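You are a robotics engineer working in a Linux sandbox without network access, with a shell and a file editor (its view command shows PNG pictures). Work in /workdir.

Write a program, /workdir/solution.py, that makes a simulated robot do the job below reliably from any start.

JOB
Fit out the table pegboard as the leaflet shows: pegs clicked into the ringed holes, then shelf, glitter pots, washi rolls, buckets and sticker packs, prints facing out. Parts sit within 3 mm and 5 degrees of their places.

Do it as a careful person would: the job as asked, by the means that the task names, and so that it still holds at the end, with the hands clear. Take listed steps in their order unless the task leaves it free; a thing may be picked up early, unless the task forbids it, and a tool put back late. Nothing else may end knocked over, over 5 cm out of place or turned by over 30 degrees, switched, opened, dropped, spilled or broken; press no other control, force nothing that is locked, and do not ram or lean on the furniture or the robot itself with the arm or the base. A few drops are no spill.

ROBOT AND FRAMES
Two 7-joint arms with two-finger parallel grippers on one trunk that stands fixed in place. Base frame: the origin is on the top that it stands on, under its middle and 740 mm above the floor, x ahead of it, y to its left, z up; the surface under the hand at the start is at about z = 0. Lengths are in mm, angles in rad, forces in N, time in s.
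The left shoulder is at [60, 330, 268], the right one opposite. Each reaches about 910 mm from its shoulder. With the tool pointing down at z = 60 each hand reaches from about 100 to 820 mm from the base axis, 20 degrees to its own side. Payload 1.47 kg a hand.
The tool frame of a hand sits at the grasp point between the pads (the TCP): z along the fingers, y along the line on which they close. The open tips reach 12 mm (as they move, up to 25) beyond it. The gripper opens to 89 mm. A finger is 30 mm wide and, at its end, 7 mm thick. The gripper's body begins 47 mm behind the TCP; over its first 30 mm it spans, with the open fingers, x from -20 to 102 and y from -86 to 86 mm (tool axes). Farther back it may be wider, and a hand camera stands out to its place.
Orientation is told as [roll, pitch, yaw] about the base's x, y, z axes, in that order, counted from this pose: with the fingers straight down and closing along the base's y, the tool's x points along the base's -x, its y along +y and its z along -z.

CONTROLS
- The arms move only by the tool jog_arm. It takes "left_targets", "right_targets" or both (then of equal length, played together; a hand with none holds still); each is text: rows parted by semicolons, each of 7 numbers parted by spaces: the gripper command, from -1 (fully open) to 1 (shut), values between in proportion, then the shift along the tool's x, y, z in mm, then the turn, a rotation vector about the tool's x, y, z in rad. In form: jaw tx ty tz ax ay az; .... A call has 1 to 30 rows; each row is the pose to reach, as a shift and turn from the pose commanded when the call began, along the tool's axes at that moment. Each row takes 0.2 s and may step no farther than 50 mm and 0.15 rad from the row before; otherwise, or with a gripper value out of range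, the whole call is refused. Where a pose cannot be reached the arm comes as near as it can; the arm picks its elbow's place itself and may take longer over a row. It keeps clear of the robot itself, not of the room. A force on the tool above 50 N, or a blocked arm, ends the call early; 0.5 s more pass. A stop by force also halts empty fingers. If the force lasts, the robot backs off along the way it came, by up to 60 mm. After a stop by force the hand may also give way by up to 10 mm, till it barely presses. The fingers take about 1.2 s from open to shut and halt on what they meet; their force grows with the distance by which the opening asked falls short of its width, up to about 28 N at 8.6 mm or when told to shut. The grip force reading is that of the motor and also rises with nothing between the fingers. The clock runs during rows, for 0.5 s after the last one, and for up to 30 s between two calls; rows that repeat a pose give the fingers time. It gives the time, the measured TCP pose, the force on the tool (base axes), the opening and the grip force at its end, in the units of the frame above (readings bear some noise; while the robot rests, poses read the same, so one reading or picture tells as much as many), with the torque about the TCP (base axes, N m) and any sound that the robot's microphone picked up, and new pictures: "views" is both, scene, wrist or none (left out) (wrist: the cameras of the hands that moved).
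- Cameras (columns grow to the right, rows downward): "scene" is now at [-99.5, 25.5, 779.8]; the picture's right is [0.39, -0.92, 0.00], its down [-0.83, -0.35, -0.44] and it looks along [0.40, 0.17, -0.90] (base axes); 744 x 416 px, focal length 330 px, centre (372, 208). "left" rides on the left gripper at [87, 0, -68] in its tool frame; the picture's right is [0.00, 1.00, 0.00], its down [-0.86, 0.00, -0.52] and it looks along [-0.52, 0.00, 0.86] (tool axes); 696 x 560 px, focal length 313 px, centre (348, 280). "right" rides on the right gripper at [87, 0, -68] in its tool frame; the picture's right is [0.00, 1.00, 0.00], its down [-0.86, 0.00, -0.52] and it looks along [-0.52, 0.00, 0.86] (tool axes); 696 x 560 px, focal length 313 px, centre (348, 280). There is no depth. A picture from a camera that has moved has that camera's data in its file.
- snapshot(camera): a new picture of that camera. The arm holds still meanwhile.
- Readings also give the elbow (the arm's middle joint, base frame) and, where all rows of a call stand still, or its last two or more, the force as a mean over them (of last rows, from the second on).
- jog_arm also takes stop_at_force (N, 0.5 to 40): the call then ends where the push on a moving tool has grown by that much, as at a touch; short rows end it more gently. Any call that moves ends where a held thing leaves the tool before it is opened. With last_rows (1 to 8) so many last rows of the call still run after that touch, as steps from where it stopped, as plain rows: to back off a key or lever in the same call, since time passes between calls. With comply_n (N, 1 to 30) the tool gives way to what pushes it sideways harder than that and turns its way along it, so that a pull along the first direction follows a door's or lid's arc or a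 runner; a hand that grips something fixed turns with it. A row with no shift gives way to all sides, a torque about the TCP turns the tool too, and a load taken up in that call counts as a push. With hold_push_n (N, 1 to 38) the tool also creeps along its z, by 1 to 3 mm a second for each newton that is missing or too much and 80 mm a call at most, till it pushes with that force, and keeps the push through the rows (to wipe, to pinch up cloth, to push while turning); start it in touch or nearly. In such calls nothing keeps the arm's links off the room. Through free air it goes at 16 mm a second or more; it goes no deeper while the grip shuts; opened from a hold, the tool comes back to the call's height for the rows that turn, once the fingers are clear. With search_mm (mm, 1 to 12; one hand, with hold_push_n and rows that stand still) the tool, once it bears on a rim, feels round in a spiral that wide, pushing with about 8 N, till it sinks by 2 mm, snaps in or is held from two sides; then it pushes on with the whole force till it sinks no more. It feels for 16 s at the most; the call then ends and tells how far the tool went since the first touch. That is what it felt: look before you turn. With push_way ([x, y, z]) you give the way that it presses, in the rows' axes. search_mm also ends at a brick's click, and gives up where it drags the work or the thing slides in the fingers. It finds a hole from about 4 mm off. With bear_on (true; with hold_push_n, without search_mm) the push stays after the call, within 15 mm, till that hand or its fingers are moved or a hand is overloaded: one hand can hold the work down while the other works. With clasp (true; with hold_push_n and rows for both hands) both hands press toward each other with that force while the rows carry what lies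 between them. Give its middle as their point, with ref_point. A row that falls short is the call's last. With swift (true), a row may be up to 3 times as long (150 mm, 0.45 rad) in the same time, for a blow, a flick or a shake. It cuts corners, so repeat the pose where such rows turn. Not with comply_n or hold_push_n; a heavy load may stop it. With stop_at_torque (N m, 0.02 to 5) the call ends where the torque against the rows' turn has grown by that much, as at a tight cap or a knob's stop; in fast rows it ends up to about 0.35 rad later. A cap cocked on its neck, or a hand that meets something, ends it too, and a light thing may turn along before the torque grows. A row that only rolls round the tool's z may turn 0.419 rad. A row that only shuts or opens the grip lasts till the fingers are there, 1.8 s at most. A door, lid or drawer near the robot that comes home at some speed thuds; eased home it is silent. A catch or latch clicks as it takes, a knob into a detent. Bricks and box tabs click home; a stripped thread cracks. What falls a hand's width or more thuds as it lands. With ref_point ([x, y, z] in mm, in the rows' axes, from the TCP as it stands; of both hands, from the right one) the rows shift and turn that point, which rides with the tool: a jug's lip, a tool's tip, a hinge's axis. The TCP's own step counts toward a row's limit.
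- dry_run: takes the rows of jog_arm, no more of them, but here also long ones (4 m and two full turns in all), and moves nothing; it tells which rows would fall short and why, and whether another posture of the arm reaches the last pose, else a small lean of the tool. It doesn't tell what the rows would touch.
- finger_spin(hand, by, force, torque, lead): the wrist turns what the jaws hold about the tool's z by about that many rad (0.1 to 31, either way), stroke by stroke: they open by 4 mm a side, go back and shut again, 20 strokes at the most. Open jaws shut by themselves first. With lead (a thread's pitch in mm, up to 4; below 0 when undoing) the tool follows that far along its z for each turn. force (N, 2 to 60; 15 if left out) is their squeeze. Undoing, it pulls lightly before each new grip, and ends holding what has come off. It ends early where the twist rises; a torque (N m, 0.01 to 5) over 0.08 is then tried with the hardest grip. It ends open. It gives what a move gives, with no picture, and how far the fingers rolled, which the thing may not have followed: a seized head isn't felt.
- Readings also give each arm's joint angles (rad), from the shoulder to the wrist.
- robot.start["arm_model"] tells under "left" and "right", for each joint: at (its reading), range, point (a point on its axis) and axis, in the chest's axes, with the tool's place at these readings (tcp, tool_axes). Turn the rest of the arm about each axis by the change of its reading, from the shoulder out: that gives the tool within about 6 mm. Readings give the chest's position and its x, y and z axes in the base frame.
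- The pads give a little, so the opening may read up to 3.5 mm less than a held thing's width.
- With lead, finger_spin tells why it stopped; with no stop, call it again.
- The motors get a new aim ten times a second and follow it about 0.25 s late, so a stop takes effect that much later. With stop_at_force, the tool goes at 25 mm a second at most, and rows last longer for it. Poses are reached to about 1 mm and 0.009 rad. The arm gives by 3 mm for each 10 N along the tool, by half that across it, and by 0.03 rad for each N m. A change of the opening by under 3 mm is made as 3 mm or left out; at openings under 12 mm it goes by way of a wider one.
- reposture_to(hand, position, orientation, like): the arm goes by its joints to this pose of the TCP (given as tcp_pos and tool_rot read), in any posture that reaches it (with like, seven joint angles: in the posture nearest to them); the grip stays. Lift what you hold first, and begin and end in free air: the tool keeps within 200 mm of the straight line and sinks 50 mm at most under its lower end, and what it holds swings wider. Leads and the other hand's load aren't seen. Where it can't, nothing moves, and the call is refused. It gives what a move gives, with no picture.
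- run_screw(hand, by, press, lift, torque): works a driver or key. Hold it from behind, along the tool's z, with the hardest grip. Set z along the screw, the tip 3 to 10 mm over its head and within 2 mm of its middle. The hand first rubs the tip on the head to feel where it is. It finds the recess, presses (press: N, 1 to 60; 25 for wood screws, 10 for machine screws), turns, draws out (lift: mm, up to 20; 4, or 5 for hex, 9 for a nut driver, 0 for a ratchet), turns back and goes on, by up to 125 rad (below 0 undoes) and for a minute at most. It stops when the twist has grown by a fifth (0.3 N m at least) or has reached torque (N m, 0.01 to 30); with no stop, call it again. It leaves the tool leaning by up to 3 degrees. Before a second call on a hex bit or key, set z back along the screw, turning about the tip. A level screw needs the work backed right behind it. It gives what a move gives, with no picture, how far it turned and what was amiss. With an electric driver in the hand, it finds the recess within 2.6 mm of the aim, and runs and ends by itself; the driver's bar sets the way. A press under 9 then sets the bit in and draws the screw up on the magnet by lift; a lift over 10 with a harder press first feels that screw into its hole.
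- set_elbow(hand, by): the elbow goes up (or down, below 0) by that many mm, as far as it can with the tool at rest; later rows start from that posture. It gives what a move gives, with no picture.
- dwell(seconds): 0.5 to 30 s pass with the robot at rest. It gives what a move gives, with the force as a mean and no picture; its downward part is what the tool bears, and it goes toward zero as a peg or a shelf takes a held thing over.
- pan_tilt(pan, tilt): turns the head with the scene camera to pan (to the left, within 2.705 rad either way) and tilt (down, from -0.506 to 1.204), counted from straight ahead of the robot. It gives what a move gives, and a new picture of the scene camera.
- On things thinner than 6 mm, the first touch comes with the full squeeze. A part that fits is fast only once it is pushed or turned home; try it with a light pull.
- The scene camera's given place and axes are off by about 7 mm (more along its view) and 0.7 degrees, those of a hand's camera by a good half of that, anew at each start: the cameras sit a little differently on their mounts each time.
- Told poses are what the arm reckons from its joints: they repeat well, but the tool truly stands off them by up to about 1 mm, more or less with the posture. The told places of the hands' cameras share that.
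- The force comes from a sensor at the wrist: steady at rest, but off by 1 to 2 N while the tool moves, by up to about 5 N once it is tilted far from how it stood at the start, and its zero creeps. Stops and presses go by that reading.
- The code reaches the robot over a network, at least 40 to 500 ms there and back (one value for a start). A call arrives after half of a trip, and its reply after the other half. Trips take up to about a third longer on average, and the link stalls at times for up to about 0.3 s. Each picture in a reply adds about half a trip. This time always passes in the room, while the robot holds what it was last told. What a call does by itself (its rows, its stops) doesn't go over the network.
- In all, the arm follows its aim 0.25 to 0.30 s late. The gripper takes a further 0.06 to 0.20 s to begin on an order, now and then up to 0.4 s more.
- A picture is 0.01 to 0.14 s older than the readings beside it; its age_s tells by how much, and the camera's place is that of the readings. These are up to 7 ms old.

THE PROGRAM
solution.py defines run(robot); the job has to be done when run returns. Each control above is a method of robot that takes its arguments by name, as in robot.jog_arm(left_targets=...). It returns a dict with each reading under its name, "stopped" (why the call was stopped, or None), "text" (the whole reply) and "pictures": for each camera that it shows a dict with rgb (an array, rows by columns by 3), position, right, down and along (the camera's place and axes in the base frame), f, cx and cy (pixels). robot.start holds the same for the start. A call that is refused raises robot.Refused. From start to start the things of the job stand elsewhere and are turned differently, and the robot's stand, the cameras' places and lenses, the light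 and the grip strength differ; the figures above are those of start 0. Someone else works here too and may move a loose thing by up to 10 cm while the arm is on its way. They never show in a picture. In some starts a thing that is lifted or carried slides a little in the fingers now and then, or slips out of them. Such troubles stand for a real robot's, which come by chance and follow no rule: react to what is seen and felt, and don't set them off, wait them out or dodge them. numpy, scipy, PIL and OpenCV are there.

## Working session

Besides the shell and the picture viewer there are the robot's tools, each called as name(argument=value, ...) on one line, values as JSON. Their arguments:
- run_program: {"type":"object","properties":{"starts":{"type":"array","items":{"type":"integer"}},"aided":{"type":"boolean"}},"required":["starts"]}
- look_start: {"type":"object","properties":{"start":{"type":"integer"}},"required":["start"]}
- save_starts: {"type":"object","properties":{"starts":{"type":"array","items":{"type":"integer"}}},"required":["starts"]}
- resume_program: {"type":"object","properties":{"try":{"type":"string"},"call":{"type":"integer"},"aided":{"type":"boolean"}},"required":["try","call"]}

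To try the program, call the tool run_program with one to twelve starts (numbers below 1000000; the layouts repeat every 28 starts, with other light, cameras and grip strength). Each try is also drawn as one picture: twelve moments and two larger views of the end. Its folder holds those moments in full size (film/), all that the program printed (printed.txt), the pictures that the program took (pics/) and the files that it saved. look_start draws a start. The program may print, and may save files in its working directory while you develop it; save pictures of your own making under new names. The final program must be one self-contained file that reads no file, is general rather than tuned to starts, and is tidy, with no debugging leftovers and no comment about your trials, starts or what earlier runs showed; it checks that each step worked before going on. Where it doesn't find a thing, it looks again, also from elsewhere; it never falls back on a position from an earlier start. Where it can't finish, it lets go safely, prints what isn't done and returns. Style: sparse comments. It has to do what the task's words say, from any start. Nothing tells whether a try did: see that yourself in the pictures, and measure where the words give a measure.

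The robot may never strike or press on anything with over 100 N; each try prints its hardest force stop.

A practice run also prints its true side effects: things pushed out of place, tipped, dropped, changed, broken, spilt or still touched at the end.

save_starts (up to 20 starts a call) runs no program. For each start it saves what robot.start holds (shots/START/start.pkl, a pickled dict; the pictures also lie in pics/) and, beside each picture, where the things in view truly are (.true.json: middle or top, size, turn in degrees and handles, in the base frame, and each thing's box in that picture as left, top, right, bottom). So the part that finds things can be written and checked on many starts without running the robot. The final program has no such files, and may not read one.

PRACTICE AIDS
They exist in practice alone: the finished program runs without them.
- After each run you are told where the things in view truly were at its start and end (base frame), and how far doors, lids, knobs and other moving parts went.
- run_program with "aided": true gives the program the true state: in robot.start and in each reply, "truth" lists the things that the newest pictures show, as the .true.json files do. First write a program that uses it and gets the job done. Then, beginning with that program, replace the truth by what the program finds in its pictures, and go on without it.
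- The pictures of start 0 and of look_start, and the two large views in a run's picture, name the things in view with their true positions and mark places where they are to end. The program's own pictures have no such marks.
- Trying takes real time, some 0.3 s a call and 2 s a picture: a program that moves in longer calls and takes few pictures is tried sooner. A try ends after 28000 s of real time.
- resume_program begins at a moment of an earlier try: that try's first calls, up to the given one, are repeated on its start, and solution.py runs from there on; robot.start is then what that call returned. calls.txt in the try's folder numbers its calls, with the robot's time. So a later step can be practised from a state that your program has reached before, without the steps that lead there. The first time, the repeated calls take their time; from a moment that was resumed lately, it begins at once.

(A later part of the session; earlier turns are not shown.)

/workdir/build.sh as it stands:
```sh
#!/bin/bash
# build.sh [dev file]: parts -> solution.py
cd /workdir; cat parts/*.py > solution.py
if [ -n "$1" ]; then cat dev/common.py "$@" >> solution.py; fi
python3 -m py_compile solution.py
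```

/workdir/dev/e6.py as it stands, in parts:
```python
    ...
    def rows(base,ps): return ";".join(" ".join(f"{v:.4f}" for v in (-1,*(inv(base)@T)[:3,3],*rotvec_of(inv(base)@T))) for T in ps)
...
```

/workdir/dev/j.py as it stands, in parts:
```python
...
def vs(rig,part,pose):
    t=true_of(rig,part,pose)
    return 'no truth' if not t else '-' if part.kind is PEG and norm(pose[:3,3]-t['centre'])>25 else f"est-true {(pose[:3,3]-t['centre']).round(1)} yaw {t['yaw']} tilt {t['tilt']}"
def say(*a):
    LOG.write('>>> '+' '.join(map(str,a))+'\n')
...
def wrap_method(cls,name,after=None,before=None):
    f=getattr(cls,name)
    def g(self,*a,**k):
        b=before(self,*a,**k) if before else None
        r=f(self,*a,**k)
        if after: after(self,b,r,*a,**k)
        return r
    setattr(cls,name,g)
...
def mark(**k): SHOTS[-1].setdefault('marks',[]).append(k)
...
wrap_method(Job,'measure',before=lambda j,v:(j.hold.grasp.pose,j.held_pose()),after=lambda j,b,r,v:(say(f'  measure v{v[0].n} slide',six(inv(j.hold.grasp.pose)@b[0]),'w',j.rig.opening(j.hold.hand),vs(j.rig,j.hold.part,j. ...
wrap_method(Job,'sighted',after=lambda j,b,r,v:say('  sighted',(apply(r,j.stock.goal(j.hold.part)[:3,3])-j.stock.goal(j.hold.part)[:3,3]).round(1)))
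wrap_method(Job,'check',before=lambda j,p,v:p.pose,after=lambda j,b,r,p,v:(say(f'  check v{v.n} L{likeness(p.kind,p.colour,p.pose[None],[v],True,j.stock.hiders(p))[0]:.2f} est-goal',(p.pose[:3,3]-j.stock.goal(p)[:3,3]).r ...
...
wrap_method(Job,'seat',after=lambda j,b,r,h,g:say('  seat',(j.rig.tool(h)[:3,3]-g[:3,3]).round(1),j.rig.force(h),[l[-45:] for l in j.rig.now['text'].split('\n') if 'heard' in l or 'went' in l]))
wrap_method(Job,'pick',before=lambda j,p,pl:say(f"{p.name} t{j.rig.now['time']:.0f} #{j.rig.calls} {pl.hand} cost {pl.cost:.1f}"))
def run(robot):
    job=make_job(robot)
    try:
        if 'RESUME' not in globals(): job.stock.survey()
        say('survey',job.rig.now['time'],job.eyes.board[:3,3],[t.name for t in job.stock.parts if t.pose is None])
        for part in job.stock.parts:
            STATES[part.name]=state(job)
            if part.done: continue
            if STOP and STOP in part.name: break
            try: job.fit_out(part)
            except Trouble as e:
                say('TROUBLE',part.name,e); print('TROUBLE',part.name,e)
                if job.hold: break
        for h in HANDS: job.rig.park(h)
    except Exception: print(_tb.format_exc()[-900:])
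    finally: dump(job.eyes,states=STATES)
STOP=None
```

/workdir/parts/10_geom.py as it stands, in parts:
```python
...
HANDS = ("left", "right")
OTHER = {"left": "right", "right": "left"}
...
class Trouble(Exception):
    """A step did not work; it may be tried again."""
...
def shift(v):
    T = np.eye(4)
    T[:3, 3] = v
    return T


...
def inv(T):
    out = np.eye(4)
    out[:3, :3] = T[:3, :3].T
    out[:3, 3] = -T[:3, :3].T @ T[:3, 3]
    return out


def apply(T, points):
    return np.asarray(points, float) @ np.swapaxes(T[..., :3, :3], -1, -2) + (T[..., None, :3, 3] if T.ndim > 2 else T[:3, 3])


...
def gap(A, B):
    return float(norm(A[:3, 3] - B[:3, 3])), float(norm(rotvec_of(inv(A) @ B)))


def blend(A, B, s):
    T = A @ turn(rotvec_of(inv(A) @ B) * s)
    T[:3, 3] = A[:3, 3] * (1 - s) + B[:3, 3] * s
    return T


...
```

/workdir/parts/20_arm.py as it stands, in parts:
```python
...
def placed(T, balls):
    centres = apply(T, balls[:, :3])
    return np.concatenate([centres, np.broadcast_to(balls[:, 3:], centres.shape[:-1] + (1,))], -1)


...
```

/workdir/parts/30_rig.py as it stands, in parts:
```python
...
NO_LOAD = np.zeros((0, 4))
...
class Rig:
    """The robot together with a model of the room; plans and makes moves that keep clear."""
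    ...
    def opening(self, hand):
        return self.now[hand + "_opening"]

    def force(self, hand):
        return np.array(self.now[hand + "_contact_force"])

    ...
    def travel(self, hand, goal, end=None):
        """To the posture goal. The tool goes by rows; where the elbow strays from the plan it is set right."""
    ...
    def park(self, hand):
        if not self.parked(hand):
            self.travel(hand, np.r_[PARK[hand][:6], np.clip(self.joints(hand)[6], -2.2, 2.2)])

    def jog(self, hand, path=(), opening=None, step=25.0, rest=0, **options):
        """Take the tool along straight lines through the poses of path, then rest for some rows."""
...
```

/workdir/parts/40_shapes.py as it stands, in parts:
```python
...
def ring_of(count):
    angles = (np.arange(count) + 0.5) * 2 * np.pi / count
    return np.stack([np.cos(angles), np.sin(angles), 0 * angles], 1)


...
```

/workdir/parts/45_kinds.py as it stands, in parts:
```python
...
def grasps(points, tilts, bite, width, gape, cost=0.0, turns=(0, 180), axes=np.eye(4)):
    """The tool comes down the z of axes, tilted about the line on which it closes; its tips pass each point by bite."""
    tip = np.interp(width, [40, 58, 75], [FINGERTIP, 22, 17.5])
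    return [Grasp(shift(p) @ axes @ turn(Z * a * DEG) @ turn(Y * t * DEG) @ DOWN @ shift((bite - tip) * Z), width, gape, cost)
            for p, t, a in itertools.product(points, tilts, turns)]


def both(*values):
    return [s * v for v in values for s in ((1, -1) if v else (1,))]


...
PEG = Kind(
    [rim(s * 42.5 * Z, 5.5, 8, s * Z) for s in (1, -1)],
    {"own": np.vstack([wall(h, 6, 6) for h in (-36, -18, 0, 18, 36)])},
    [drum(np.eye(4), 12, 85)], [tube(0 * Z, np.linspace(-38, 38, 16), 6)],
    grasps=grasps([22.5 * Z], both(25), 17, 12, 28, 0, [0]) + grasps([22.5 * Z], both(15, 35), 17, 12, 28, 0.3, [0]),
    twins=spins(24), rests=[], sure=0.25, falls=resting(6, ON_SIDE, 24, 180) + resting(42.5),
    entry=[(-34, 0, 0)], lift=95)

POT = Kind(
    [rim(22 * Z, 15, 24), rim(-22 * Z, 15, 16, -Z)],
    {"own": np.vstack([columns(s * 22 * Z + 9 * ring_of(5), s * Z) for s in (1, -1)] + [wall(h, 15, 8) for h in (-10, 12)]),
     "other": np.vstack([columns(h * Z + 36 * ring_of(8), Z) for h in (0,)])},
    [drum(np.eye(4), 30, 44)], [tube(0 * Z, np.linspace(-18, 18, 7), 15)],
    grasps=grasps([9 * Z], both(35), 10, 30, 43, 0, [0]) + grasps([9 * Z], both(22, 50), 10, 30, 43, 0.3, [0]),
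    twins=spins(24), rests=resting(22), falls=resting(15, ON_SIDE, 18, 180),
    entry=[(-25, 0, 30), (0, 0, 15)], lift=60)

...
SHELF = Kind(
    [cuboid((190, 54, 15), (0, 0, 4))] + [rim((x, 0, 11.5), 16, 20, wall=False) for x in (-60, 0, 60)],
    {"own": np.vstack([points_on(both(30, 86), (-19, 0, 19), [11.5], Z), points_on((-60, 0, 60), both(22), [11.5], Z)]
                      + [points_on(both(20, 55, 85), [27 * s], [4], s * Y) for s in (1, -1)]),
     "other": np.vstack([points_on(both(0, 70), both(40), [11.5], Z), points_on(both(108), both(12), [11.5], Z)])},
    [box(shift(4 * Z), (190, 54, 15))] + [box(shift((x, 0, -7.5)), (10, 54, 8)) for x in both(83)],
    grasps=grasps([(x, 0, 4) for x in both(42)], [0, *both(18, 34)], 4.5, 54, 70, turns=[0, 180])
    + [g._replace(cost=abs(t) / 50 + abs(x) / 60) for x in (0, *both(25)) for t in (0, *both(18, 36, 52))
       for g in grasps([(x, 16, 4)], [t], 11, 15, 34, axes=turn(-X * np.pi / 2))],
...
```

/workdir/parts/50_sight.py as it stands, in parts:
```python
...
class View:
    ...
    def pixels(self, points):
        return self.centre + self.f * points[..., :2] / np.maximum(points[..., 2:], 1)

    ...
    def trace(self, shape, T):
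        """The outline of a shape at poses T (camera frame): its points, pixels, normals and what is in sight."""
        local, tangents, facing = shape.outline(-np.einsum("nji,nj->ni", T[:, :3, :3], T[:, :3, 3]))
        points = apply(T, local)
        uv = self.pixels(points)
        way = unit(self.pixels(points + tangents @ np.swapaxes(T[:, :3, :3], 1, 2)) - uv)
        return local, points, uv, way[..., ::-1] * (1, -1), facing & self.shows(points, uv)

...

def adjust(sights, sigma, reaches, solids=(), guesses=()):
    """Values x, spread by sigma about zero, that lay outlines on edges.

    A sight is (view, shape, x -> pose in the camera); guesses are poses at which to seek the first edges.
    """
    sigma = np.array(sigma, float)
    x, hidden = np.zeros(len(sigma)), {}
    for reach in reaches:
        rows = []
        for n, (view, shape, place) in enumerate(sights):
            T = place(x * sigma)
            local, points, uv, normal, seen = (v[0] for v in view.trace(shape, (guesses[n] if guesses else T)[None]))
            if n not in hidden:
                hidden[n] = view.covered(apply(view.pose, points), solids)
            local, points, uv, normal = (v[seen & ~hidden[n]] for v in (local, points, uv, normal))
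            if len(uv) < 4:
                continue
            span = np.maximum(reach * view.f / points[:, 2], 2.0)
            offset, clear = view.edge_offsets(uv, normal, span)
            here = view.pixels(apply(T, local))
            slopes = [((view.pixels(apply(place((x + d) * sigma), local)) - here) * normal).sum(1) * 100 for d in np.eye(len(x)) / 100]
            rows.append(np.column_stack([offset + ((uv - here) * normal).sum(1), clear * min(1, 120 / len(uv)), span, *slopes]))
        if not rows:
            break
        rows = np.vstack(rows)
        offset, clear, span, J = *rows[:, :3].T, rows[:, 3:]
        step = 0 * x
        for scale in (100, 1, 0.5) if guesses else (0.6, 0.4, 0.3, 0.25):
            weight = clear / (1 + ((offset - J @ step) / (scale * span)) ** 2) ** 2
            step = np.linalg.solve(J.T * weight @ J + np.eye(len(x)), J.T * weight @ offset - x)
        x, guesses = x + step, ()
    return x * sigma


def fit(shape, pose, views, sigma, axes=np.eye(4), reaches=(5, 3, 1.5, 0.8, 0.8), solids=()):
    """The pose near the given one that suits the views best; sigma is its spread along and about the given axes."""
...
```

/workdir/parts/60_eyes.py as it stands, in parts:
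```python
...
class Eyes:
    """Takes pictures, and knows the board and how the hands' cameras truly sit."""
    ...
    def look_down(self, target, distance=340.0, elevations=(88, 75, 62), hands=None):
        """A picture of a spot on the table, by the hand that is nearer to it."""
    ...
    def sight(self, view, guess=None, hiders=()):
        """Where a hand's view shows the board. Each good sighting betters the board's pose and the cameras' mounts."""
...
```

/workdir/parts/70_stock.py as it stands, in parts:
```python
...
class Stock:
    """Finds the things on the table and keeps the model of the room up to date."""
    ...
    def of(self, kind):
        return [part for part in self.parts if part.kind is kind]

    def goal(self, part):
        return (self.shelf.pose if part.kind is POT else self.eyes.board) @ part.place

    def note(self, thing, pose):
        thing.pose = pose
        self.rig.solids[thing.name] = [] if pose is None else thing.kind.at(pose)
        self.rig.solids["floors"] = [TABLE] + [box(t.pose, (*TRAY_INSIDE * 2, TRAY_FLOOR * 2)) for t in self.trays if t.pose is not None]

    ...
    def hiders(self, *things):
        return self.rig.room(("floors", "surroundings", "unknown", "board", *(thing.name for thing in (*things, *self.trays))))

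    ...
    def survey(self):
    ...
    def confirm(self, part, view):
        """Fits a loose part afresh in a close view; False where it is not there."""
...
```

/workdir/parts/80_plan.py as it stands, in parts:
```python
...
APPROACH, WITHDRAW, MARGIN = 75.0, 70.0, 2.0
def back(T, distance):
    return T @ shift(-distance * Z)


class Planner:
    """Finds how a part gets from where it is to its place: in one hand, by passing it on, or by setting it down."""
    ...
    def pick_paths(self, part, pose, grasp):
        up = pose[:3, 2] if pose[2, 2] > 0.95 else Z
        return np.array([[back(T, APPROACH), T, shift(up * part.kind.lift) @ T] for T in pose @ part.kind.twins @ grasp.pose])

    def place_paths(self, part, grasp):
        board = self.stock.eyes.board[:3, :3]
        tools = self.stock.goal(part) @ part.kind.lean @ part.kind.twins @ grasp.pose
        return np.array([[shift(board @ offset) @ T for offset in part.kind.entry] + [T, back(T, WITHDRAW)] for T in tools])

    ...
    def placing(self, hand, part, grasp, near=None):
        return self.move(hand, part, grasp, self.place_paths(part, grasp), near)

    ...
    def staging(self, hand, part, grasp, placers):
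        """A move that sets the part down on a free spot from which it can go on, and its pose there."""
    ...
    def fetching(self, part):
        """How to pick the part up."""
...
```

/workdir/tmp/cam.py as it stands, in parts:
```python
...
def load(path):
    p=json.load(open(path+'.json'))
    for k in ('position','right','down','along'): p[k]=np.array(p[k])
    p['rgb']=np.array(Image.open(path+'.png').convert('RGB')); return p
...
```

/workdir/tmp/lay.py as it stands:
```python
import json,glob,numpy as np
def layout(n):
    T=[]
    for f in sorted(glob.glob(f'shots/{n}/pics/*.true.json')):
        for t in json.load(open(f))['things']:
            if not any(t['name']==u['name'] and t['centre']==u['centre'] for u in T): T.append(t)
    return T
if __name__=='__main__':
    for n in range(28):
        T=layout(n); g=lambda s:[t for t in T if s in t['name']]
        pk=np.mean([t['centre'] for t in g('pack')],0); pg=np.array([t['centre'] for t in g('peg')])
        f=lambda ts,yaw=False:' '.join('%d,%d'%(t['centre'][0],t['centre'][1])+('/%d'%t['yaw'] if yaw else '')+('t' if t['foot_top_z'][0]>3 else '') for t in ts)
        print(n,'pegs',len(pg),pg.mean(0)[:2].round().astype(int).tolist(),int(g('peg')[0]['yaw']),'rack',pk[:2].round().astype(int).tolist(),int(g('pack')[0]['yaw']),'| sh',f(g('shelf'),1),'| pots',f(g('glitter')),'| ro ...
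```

View /workdir/start0/pics/000_scene.png

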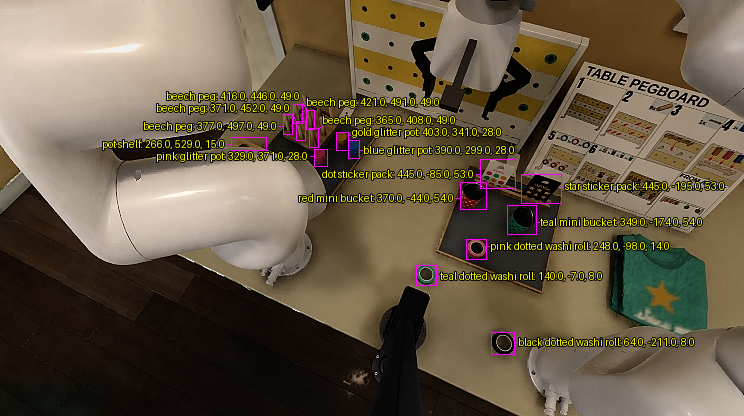

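```bash
cd /workdir && for s in 0 2 8; do echo == $s; grep '>>>' runs/022_start$s/log.txt | grep -E 'seat|feel|sighted|measure' | cut -c1-170 | head -44; done; cat tmp/dbg.py tmp/sv.py | head -80
```

```text
== 0
>>>   measure v12 slide [ 0.2  0.   0.1 -0.  -0.2 -0. ] w 11.9 est-true [-0.   1.6 -0.7] yaw -90.0 tilt 90
>>>   sighted [0.  1.4 0.1]
>>>   seat [ 0.6  0.7 -0.9] [-2.2  0.3  1.6] ['ent since the first touch: [12.2, -0.1, -0.7]', 'heard: snap']
>>>   measure v15 slide [-0.  0.  0.  0.  0.  0.] w 11.9 est-true [-0.5  0.3 -0.5] yaw -89.0 tilt 90
>>>   sighted [ 0.   1.6 -0.3]
>>>   seat [-0.9 -0.4 -0.9] [-2.2  0.1  1.9] ['ent since the first touch: [16.9, -0.5, -0.2]', 'heard: snap']
>>>   measure v19 slide [-0. -0. -0.  0.  0. -0.] w 11.9 -
>>>   sighted [ 0.1  0.4 -0.3]
>>>   seat [-7.   2.1 -5.3] [-1.6  0.1  2.1] ['went since the first touch: [12.8, 2.6, -4.9]']
>>>   measure v22 slide [-0.1 -0.  -0.1  0.   0.1 -0. ] w 11.9 est-true [-0.8  1.5 -1.4] yaw -89.0 tilt 90
>>>   sighted [-1.6  1.6 -0.3]
>>>   seat [-0.2 -1.6 -0.4] [-1.9  1.   1.3] ['ent since the first touch: [11.1, -1.4, -0.5]', 'heard: snap']
>>>   measure v25 slide [-0.  0. -0.  0.  0.  0.] w 11.5 -
>>>   sighted [-0.   1.3 -0.5]
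>>>   seat [-19.5  -0.9  -0.6] [-8.3  0.4  2.1] [' went since the first touch: [2.6, -0.1, 0.0]']
>>>   measure v28 slide [ 0.2  0.   0.1  0.  -0.1  0. ] w 11.9 -
>>>   sighted [-0.4  0.7  0.4]
>>>   seat [-0.  -1.2 -0.3] [-2.1  0.5  1.4] ['ent since the first touch: [11.9, -1.3, -0.2]', 'heard: snap']
== 2
>>>   measure v13 slide [-0.  0. -0. -0. -0.  0.] w 12.0 est-true [ 0.  -0.4  1.1] yaw 90.0 tilt 90
>>>   sighted [ 0.3 -1.1 -0.3]
>>>   seat [ 2.  -0.6 -0.7] [-2.   0.3  0.1] ['went since the first touch: [17.2, -0.1, 0.4]', 'heard: snap']
>>>   measure v16 slide [-0.   0.  -0.  -0.  -0.1  0. ] w 12.0 est-true [0.7 0.  0.8] yaw 90.0 tilt 90
>>>   sighted [ 0.6 -0.7  0.7]
>>>   seat [ 1.8 -0.5 -0.5] [-2.2  0.3 -1.1] [' went since the first touch: [6.2, -0.5, 0.0]', 'heard: snap']
>>>   measure v19 slide [ 0.  0.  0.  0. -0. -0.] w 12.0 -
>>>   sighted [0.9 0.7 0.8]
>>>   seat [-2.2 -1.8 -1.6] [-1.2  0.2 -1.1] ['went since the first touch: [7.4, -2.0, -1.1]']
>>>   measure v22 slide [-0.   0.  -0.1 -0.  -0.   0. ] w 12.0 est-true [0.4 0.2 1.2] yaw -91.0 tilt 90
>>>   sighted [1.3 0.7 1. ]
>>>   seat [-0.2 -2.4 -1.3] [ 2.8  0.2 -1.2] ['ent since the first touch: [10.5, -1.5, -0.5]', 'heard: snap']
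>>>   measure v25 slide [-0.   0.  -0.   0.  -0.1 -0. ] w 12.0 est-true [-0.4  0.4 -0.5] yaw -91.0 tilt 90
>>>   sighted [ 1.   0.1 -2. ]
>>>   seat [ 0.  -1.3 -1. ] [-2.6  0.1 -0.3] ['ent since the first touch: [12.2, -0.8, -1.4]', 'heard: snap']
>>>   measure v28 slide [-0.  0. -0. -0.  0.  0.] w 12.0 -
>>>   sighted [ 0.8  0.9 -1.3]
>>>   seat [ 2.4 -0.4 -1.2] [-1.9 -0.3 -1. ] ['went since the first touch: [6.4, -0.1, -1.6]', 'heard: snap']
>>>   measure v31 slide [-0.1 -0.  -0.1  0.  -0.  -0. ] w 12.0 -
>>>   sighted [ 0.9 -0.4  0.7]
>>>   seat [ 1.  -1.3  0.1] [-1.9  0.9 -1. ] [' went since the first touch: [6.2, -1.2, 0.3]', 'heard: snap']
>>>   measure v34 slide [ 0.   0.   0.1 -0.   0.1  0. ] w 12.0 -
>>>   sighted [1.8 0.3 0.9]
>>>   seat [ 0.6 -2.   0.6] [-1.2  0.5 -1.6] ['went since the first touch: [12.4, -1.3, 0.9]', 'heard: snap']
>>>   measure v37 slide [ 1.8  1.2  0.8  0.7 -0.3  0.1] w 54.3 est-true [0.1 1.2 1.4] yaw -30.0 tilt 0
>>>   measure v39 slide [-0.6 -0.   1.4 -0.  -0.5  0.5] w 15.2 est-true [ 0.7 -0.2  0.6] yaw 90.0 tilt 0
>>>   sighted [-0.1 -0.5 -1.3]
>>>   measure v42 slide [-0.3 -0.1 -0.1 -0.1 -3.7 -0. ] w 29.6 est-true [-1.5 -0.8  0.5] yaw 75.0 tilt 1
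>>>   sighted [ 1.  -0.4 -0. ]
>>>   feel stopped True [ 0.6 -0.8  6.3] [-0.7  0.3  1.6]
>>>   measure v45 slide [-0.9  0.1  0.  -0.  -0.3 -0. ] w 29.6 est-true [-0.8 -0.6 -0.6] yaw -132.0 tilt 2
>>>   sighted [-0.  0.  0.]
>>>   feel stopped True [ 0.5 -1.3  6.3] [-0.1  0.4  1.6]
>>>   measure v48 slide [ 0.  -0.1 -0.5 -0.1 -0.8 -0. ] w 29.6 est-true [-0.2 -0.6  0.4] yaw 44.0 tilt 2
>>>   sighted [ 0.7  0.4 -0. ]
>>>   feel stopped True [ 1.  -0.5  6.6] [-0.5  0.3  1.9]
>>>   measure v51 slide [ 0.5 -0.1 -1.3  0.  -1.  -0. ] w 43.1 est-true [0.4 0.6 0.5] yaw 90.0 tilt 90
>>>   sighted [ 0.4 -1.2 -1.1]
>>>   measure v54 slide [ 1.2 -0.1 -1.9 -0.2 -0.5  0.1] w 44.1 est-true [-1.  -0.6  1.8] yaw -91.0 tilt 90
>>>   sighted [ 0.3 -1.   0.3]
== 8
>>>   measure v12 slide [-0.1 -0.  -0.1  0.   0.2  0. ] w 12.0 est-true [ 0.6  0.1 -0.2] yaw 90.0 tilt 90
>>>   sighted [-0.1  0.4  0. ]
>>>   seat [ 1.8 -0.2 -0.6] [-1.2  0.1  0.3] ['l went since the first touch: [6.0, 0.1, 0.3]', 'heard: snap']
>>>   measure v15 slide [-0.   0.  -0.  -0.  -0.1  0. ] w 12.0 est-true [-0.1 -0.8 -0.8] yaw -90.0 tilt 90
>>>   sighted [-0.9  0.2  0.6]
>>>   seat [ 1.7 -0.3 -2.4] [-2.1  0.   0.6] ['ent since the first touch: [12.1, -0.3, -0.9]', 'heard: snap']
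>>>   measure v18 slide [-0.1  0.  -0.   0.   0.1  0. ] w 12.0 est-true [-0.9  1.  -0.1] yaw -90.0 tilt 90
>>>   sighted [-0.1  0.2  0.5]
>>>   seat [ 0.4  2.4 -0.4] [-2.1 -0.2  0.3] [' went since the first touch: [18.4, 2.9, 0.0]', 'heard: snap']
>>>   measure v21 slide [-0.1  0.  -0.1 -0.   0.2 -0. ] w 12.0 est-true [-0.6  0.9  0.1] yaw -90.0 tilt 90
>>>   sighted [0.2 0.4 0.1]
>>>   seat [ 0.5 -0.6 -0.7] [-1.1  0.5  0.8] ['ent since the first touch: [11.7, -0.7, -0.5]', 'heard: snap']
>>>   measure v25 slide [ 0.   0.   0.1 -0.  -0.1  0. ] w 12.0 est-true [ 0.3 -0.9 -0.4] yaw 90.0 tilt 90
>>>   sighted [-0.3 -0.   0.4]
>>>   seat [ 0.7  1.3 -0.8] [-1.9 -0.8  0.2] ['went since the first touch: [12.4, 1.4, -0.6]', 'heard: snap']
>>>   measure v28 slide [-0.1 -0.  -0.1  0.   0.1  0. ] w 12.0 -
>>>   sighted [-0.   0.3  0.2]
>>>   seat [ 0.7  0.5 -0.6] [-1.3 -0.1  0.1] ['l went since the first touch: [6.0, 0.3, 0.0]', 'heard: snap']
>>>   measure v31 slide [ 0.   0.   0.1 -0.   0.   0. ] w 12.0 est-true [-0.6  1.5 -1. ] yaw -90.0 tilt 90
>>>   sighted [-0.1  0.2 -0.4]
>>>   seat [1.1 1.3 0.7] [-2.2 -0.2  0. ] [' went since the first touch: [18.4, 2.0, 0.8]', 'heard: snap']
import sys,json,pickle,time; sys.path.insert(0,'.'); sys.path.insert(0,'tmp')
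from solution import *
from PIL import Image
np.set_printoptions(suppress=True,precision=2,linewidth=170)
def body_of(now):
    class R: start=now
    r=Rig(R); return np.vstack([r.body(h) for h in HANDS])
def draw(view,items,mask=True,sc=1):
    im=cv2.resize(view.rgb.copy(),None,fx=sc,fy=sc,interpolation=cv2.INTER_CUBIC)
    if mask:
        m=cv2.resize((view.body_depth<9000).astype(np.uint8),None,fx=CELL*sc,fy=CELL*sc,interpolation=cv2.INTER_NEAREST)
        cv2.drawContours(im,cv2.findContours(m,cv2.RETR_LIST,cv2.CHAIN_APPROX_NONE)[0],-1,(0,160,255),1)
    for shape,T,*c in items:
        _,_,uv,n,seen=(v[0] for v in view.trace(shape,(inv(view.pose)@T)[None]))
        for p in uv[seen]: cv2.circle(im,tuple(((p*sc-.5)*16).astype(int).tolist()),14,c[0] if c else (255,0,255),-1,cv2.LINE_AA,4)
    return im
def sheet(ims,cols,out='tmp/m0.png',sc=1):
    h=max(i.shape[0] for i in ims);w=max(i.shape[1] for i in ims);M=np.zeros((h*-(-len(ims)//cols),w*cols,3),np.uint8)
    for k,i in enumerate(ims): M[h*(k//cols):h*(k//cols)+i.shape[0],w*(k%cols):w*(k%cols)+i.shape[1]]=i
    Image.fromarray(cv2.resize(M,None,fx=sc,fy=sc,interpolation=cv2.INTER_AREA)).save(out)
def load_run(d):
    D=pickle.load(open(d+'/shots.pkl','rb'))
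    def view(i):
        s=D['shots'][i];T=s['told']
        p=dict(position=T[:3,3],along=T[:3,2],right=T[:3,0],f=s['f'],cx=s['centre'][0],cy=s['centre'][1],rgb=cv2.imdecode(s['jpg'],1))
        return View(p,s['camera'],D['mount'][s['camera']],D['white'][s['camera']],body_of(s['now']))
    D['view']=view;return D
def kind_of(t):
    n=t['name']
    k=PEG if 'peg' in n else POT if 'glitter' in n else ROLL if 'roll' in n else BUCKET if 'bucket' in n else PACK if 'pack' in n else SHELF
    c={'beech':'wood','pot':'wood','star':'black','dot':'white'}.get(n.split()[0],n.split()[0])
    T=shift(np.array(t['centre'],float)-(0,0,.5 if k in(PEG,ROLL) else 0))@turn(Z*t['yaw']*DEG)
    if k is PACK: T=T@turn(-X*t['tilt']*DEG)
    return k,c,T
from dbg import *
from lay import layout
def mk(D):
    class R: start=dict(D['shots'][-1]['now'])
    rig=Rig(R); eyes=Eyes.__new__(Eyes); eyes.rig=rig; eyes.mount=D['mount']; eyes.white=D['white']; eyes.told=D['told']; eyes.put_board(D['board']); return rig,eyes
def world(n):
    st=pickle.load(open(f'shots/{n}/start.pkl','rb'))
    class R: start=st
    rig=Rig(R); eyes=Eyes(rig); eyes.put_board(pickle.load(open('tmp/boards.pkl','rb'))[n]); S=Stock(rig,eyes); L=layout(n)
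    for h in HANDS: rig.now={**rig.now,h+'_joint angles':list(PARK[h])}
    pegs=[t for t in L if 'peg' in t['name']]; B=shift((*pegs[4]['centre'][:2],6))@turn(Z*(pegs[4]['yaw']-90)*DEG)
    S.note(S.block,B); S.note(S.trays[0],B@shift((-57.5,-45,-6)))
    for p,s in zip(S.of(PEG),SOCKETS): S.note(p,B@shift(s+42.5*Z))
    pk=[t for t in L if 'pack' in t['name']]; c=np.mean([t['centre'] for t in pk],0); K=shift((c[0],c[1],6))@turn(Z*pk[0]['yaw']*DEG)@shift((0,-4,0))
    S.note(S.rack,K); S.note(S.trays[1],K@turn(Z*np.pi/2)@shift((-101,0,-6)))
    for t in L:
        k,c,T=kind_of(t)
        if k is not PEG: S.note([p for p in S.of(k) if p.colour==c][0],T)
    return rig,eyes,S
```

```bash
cd /workdir && python3 - <<'E'
import re
p='parts/45_kinds.py'; s=open(p).read()
s=s.replace("""    grasps=grasps([22.5 * Z], both(25), 17, 12, 28, 0, [0]) + grasps([22.5 * Z], both(15, 35), 17, 12, 28, 0.3, [0]),""",
"""    grasps=[g for tilts, cost in (([25], 0), ([12, 35], 0.3), ([-15, -25], 1.0)) for g in grasps([22.5 * Z], tilts, 17, 12, 28, cost, [0])],""")
s=s.replace("entry=[(-34, 0, 0)], lift=95)","entry=[(-52, 0, 0)], lift=95)")
s=s.replace("entry=[(-25, 0, 30), (0, 0, 15)], lift=60)","entry=[(-25, 0, 40), (0, 0, 15)], lift=60)")
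s=s.replace("for x in (0, *both(25)) for t in (0, *both(18, 36, 52))","for x in (0, *both(30)) for t in (0, *both(18, 36, 52))")
open(p,'w').write(s)
p='parts/50_sight.py'; s=open(p).read()
s=s.replace('''def adjust(sights, sigma, reaches, solids=(), guesses=()):
    """Values x, spread by sigma about zero, that lay outlines on edges.

    A sight is (view, shape, x -> pose in the camera); guesses are poses at which to seek the first edges.
    """''','''def adjust(sights, sigma, reaches, solids=()):
    """Values x, spread by sigma about zero, that lay outlines on edges. A sight is (view, shape, x -> pose in the camera)."""''')
s=s.replace("view.trace(shape, (guesses[n] if guesses else T)[None]))","view.trace(shape, T[None]))")
s=s.replace('''            here = view.pixels(apply(T, local))
            slopes = [((view.pixels(apply(place((x + d) * sigma), local)) - here) * normal).sum(1) * 100 for d in np.eye(len(x)) / 100]
            rows.append(np.column_stack([offset + ((uv - here) * normal).sum(1), clear''','''            slopes = [((view.pixels(apply(place((x + d) * sigma), local)) - uv) * normal).sum(1) * 100 for d in np.eye(len(x)) / 100]
            rows.append(np.column_stack([offset, clear''')
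s=s.replace("for scale in (100, 1, 0.5) if guesses else (0.6, 0.4, 0.3, 0.25):","for scale in (0.6, 0.4, 0.3, 0.25):")
s=s.replace("        x, guesses = x + step, ()\n","        x = x + step\n")
open(p,'w').write(s)
E
cat > parts/90_job.py <<'E'



# ---------------------------------------------------------------- the job

Hold = namedtuple("Hold", "hand part grasp")
SLIDING = np.array([2.5, 0.3, 2.5, 0.01, 0.08, 0.01])
TOUCH, SQUEEZE, CLICK = 7.0, 12.0, 18.0
PECKS = np.vstack([0 * Z, 1.6 * ring_of(6), 3.0 * ring_of(12)])


class Job:
    def __init__(self, robot):
        self.rig = Rig(robot)
        self.eyes = Eyes(self.rig)
        self.stock = Stock(self.rig, self.eyes)
        self.planner = Planner(self.rig, self.stock)
        self.hold = None

    def keep(self, hand, part, grasp):
        self.hold = Hold(hand, part, grasp)
        self.rig.load[hand] = placed(inv(grasp.pose), part.kind.load)
        self.stock.note(part, None)

    def held_pose(self):
        return self.rig.tool(self.hold.hand) @ inv(self.hold.grasp.pose)

    def grips(self, hand, grasp):
        return grasp.width - 4.5 < self.rig.opening(hand) < grasp.width + 3 and self.rig.opening(hand) > 0.8

    def shut(self, hand, grasp):
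        self.rig.jog(hand, opening=grasp.width - SQUEEZE, rest=3)
        return self.grips(hand, grasp)

    def let_go(self):
        hand, part, grasp = self.hold
        self.stock.note(part, self.held_pose())
        self.rig.jog(hand, opening=grasp.gape, rest=3)
        self.hold, self.rig.load[hand] = None, NO_LOAD

    def feel(self, hand, path, force=TOUCH):
        """Goes along a path till a touch; the last bit is a move of its own, which makes it exact."""
        *way, before, end = [self.rig.tool(hand), *path]
        nearly = blend(end, before, min(4 / gap(before, end)[0], 0.5))
        return any(self.rig.jog(hand, leg, step=12, rest=1, stop_at_force=force) for leg in ([*way, before, nearly][1:], [end]))

    def pick(self, part, plan):
        rig, hand, grasp = self.rig, plan.hand, plan.grasp
        rig.park(OTHER[hand])
        rig.jog(hand, opening=grasp.gape)
        rig.travel(hand, plan.move.first, plan.move.path[0])
        if not self.stock.confirm(part, self.eyes.view(hand)):
            raise Trouble("it is not where it was")
        before, at, lifted = self.planner.pick_paths(part, part.pose, grasp)[plan.move.index]
        if self.feel(hand, [back(at, 50), at]) or not self.shut(hand, grasp):
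            rig.jog(hand, opening=grasp.gape, rest=2)
            rig.jog(hand, [before], step=15)
            raise Trouble("the fingers missed it")
        self.keep(hand, part, grasp)
        if rig.jog(hand, [blend(at, lifted, 0.3)], step=4) or rig.jog(hand, [lifted], step=15):
            raise Trouble(rig.now["stopped"])

    def measure(self, views):
        """Finds how the part lies in the fingers."""
        hand, part, grasp = self.hold
        tool = self.rig.tool(hand)
        pose = fit(part.kind, self.held_pose(), views, SLIDING / (8 if part.kind is PEG else 1), tool, (3, 2, 1.2, 0.8, 0.8))
        self.keep(hand, part, grasp._replace(pose=inv(pose) @ tool))

    def sighted(self, view, part, hiders):
        """The shift that takes the part's place to where this view shows it."""
        stock = self.stock
        board = self.eyes.sight(view, hiders=hiders + stock.hiders())
        local = np.eye(4) if board is None else board @ inv(self.eyes.board)
        if part.kind is POT:
            shelf = local @ stock.shelf.pose
            shelf = fit(SHELF, shelf, [view], (1, 1, 0.3, 0.004, 0.004, 0.004), shelf, (2, 1.2, 0.8), hiders + stock.hiders(stock.shelf))
            local = shelf @ inv(stock.shelf.pose)
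        return local

    def place(self, move):
        rig, (hand, part, grasp) = self.rig, self.hold
        rig.park(OTHER[hand])
        rig.travel(hand, move.first, move.path[0])
        view = self.eyes.view(hand)
        local = self.sighted(view, part, part.kind.at(self.held_pose()))
        self.measure([view])
        *entry, goal, _ = local @ self.planner.place_paths(part, self.hold.grasp)[move.index]
        if part.kind is PEG:
            self.seat(hand, goal)
        elif part.kind is POT:
            self.feel(hand, entry)
            self.peck(hand, goal)
        else:
            self.feel(hand, entry + [goal])
        self.let_go()
        self.stock.note(part, self.stock.goal(part) @ part.kind.twins[move.index])
        rig.jog(hand, [back(rig.tool(hand), WITHDRAW)], step=12)
        self.check(part, self.eyes.view(hand))

    def seat(self, hand, goal):
        rig, inward = self.rig, self.eyes.board[:3, 0]
        way = (inward @ goal[:3, :3]).tolist()
        self.feel(hand, [shift(-inward * 21) @ goal])
        rig.jog(hand, rest=3, hold_push_n=CLICK, search_mm=4, push_way=way)
        if "snap" not in rig.now["text"]:
            rig.jog(hand, rest=12, hold_push_n=CLICK + 2, comply_n=2, push_way=way)

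    def peck(self, hand, goal):
        """Tries spots round the goal till the pot sinks into its recess."""
        rig = self.rig
        for offset in PECKS:
            aim = shift(offset) @ goal
            here = rig.tool(hand)
            here[2, 3] = max(here[2, 3], goal[2, 3] + 10)
            rig.jog(hand, [here, shift(10 * Z) @ aim], step=4, rest=1)
            rig.jog(hand, [shift(-0.5 * Z) @ aim], step=2, rest=1, stop_at_force=2.5)
            if rig.tool(hand)[2, 3] < goal[2, 3] + 3:
                return
        raise Trouble("the recess was not found")

    def check(self, part, view):
        local = self.sighted(view, part, part.kind.at(part.pose))
        pose = fit(part.kind, local @ part.pose, [view], (3, 1, 1, 0.05, 0.05, 0.05), self.eyes.board, solids=self.stock.hiders(part))
        self.stock.note(part, inv(local) @ pose)
        part.done = True

    def hand_over(self, meeting):
        rig, (giver, part, grasp) = self.rig, self.hold
        taker = OTHER[giver]
        rig.park(taker)
        rig.travel(giver, meeting.give.first, meeting.give.path[0])
        rig.jog(taker, opening=meeting.grasp.gape)
        rig.travel(taker, meeting.take.first, meeting.take.path[0])
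        self.measure([self.eyes.view(hand) for hand in HANDS])
        at = self.held_pose() @ meeting.grasp.pose
        if self.feel(taker, [back(at, 45), at]) or not self.shut(taker, meeting.grasp):
            rig.jog(taker, opening=meeting.grasp.gape, rest=2)
            rig.jog(taker, [back(at, APPROACH)], step=15)
            raise Trouble("the other hand missed it")
        self.let_go()
        self.keep(taker, part, meeting.grasp)
        rig.jog(giver, [back(rig.tool(giver), WITHDRAW)], step=15)
        rig.park(giver)

    def set_down(self, move):
        rig, (hand, part, grasp) = self.rig, self.hold
        rig.travel(hand, move.first, move.path[0])
        self.feel(hand, [shift(-1.5 * Z) @ move.path[1]], 4)
        self.let_go()
        rig.jog(hand, [move.path[2]], step=15)

    def advance(self, part):
        """Takes the part one step nearer to its place."""
        planner = self.planner
        if self.hold is None:
            plan = part.pose is not None and planner.fetching(part)
            if not plan:
                raise Trouble("no way to pick it up")
            return self.pick(part, plan)
        hand, _, grasp = self.hold
        move = planner.placing(hand, part, grasp)
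        if move:
            return self.place(move)
        placers = planner.placers(part)
        meeting = part.kind is SHELF and planner.meeting(hand, part, grasp, placers)
        if meeting:
            return self.hand_over(meeting)
        move = planner.staging(hand, part, grasp, placers)
        if not move:
            raise Trouble("no way to take it on")
        return self.set_down(move)

    def fit_out(self, part):
        for _ in range(6):
            self.advance(part)
            if part.done:
                return


def run(robot):
    job = Job(robot)
    job.stock.survey()
    for part in job.stock.parts:
        job.fit_out(part)
E
python3 - <<'E'
p='/workdir/dev/j.py'; s=open(p).read()
s=s.replace("""wrap_method(Job,'sighted',after=lambda j,b,r,v:say('  sighted',(apply(r,j.stock.goal(j.hold.part)[:3,3])-j.stock.goal(j.hold.part)[:3,3]).round(1)))""",
"""wrap_method(Job,'sighted',after=lambda j,b,r,v,p,h:(say('  sighted',(apply(r,j.stock.goal(p)[:3,3])-j.stock.goal(p)[:3,3]).round(1),'board',j.eyes.board[:2,3].round(1),len(j.eyes.sightings)),mark(what='sighted',name=p.name,local=r,board=j.eyes.board,mount=dict(j.eyes.mount))))
wrap_method(Job,'peck',before=lambda j,h,g:j.rig.calls,after=lambda j,b,r,h,g:say('  peck',(j.rig.calls-b)//2,(j.rig.tool(h)[:3,3]-g[:3,3]).round(1),j.rig.force(h)))
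def _lifted(j,b,r,p,pl):
    v=j.eyes.view(pl.hand); mark(what='lifted',name=p.name,pose=j.held_pose()); say(f'  lifted v{v.n} w',j.rig.opening(pl.hand),vs(j.rig,p,j.held_pose()))""")
s=s.replace("""wrap_method(Job,'pick',before=""","""wrap_method(Job,'pick',after=_lifted,before=""")
s=s.replace("""                if job.hold: break
""","""                if job.hold:
                    h=job.hold.hand; say('opening',job.rig.opening(h),job.rig.now['text'][-300:])
                    if job.grips(h,job.hold.grasp): break
                    at=job.held_pose()[:3,3]*(1,1,0); job.hold=None; job.rig.load[h]=NO_LOAD
                    for el in ((88,75),(55,45)):
                        v=job.eyes.look_down(at,elevations=el)
                        if v: say('dropped view',v.n,[t for t in job.rig.truths if part.name.split()[-1][:3] in t['name'] or part.name[:3] in t['name']])
                if part.kind is SHELF:
                    for p in job.stock.of(POT): p.done=True
""")
open(p,'w').write(s)
E
./build.sh dev/j.py
```

```text
(no output)
```

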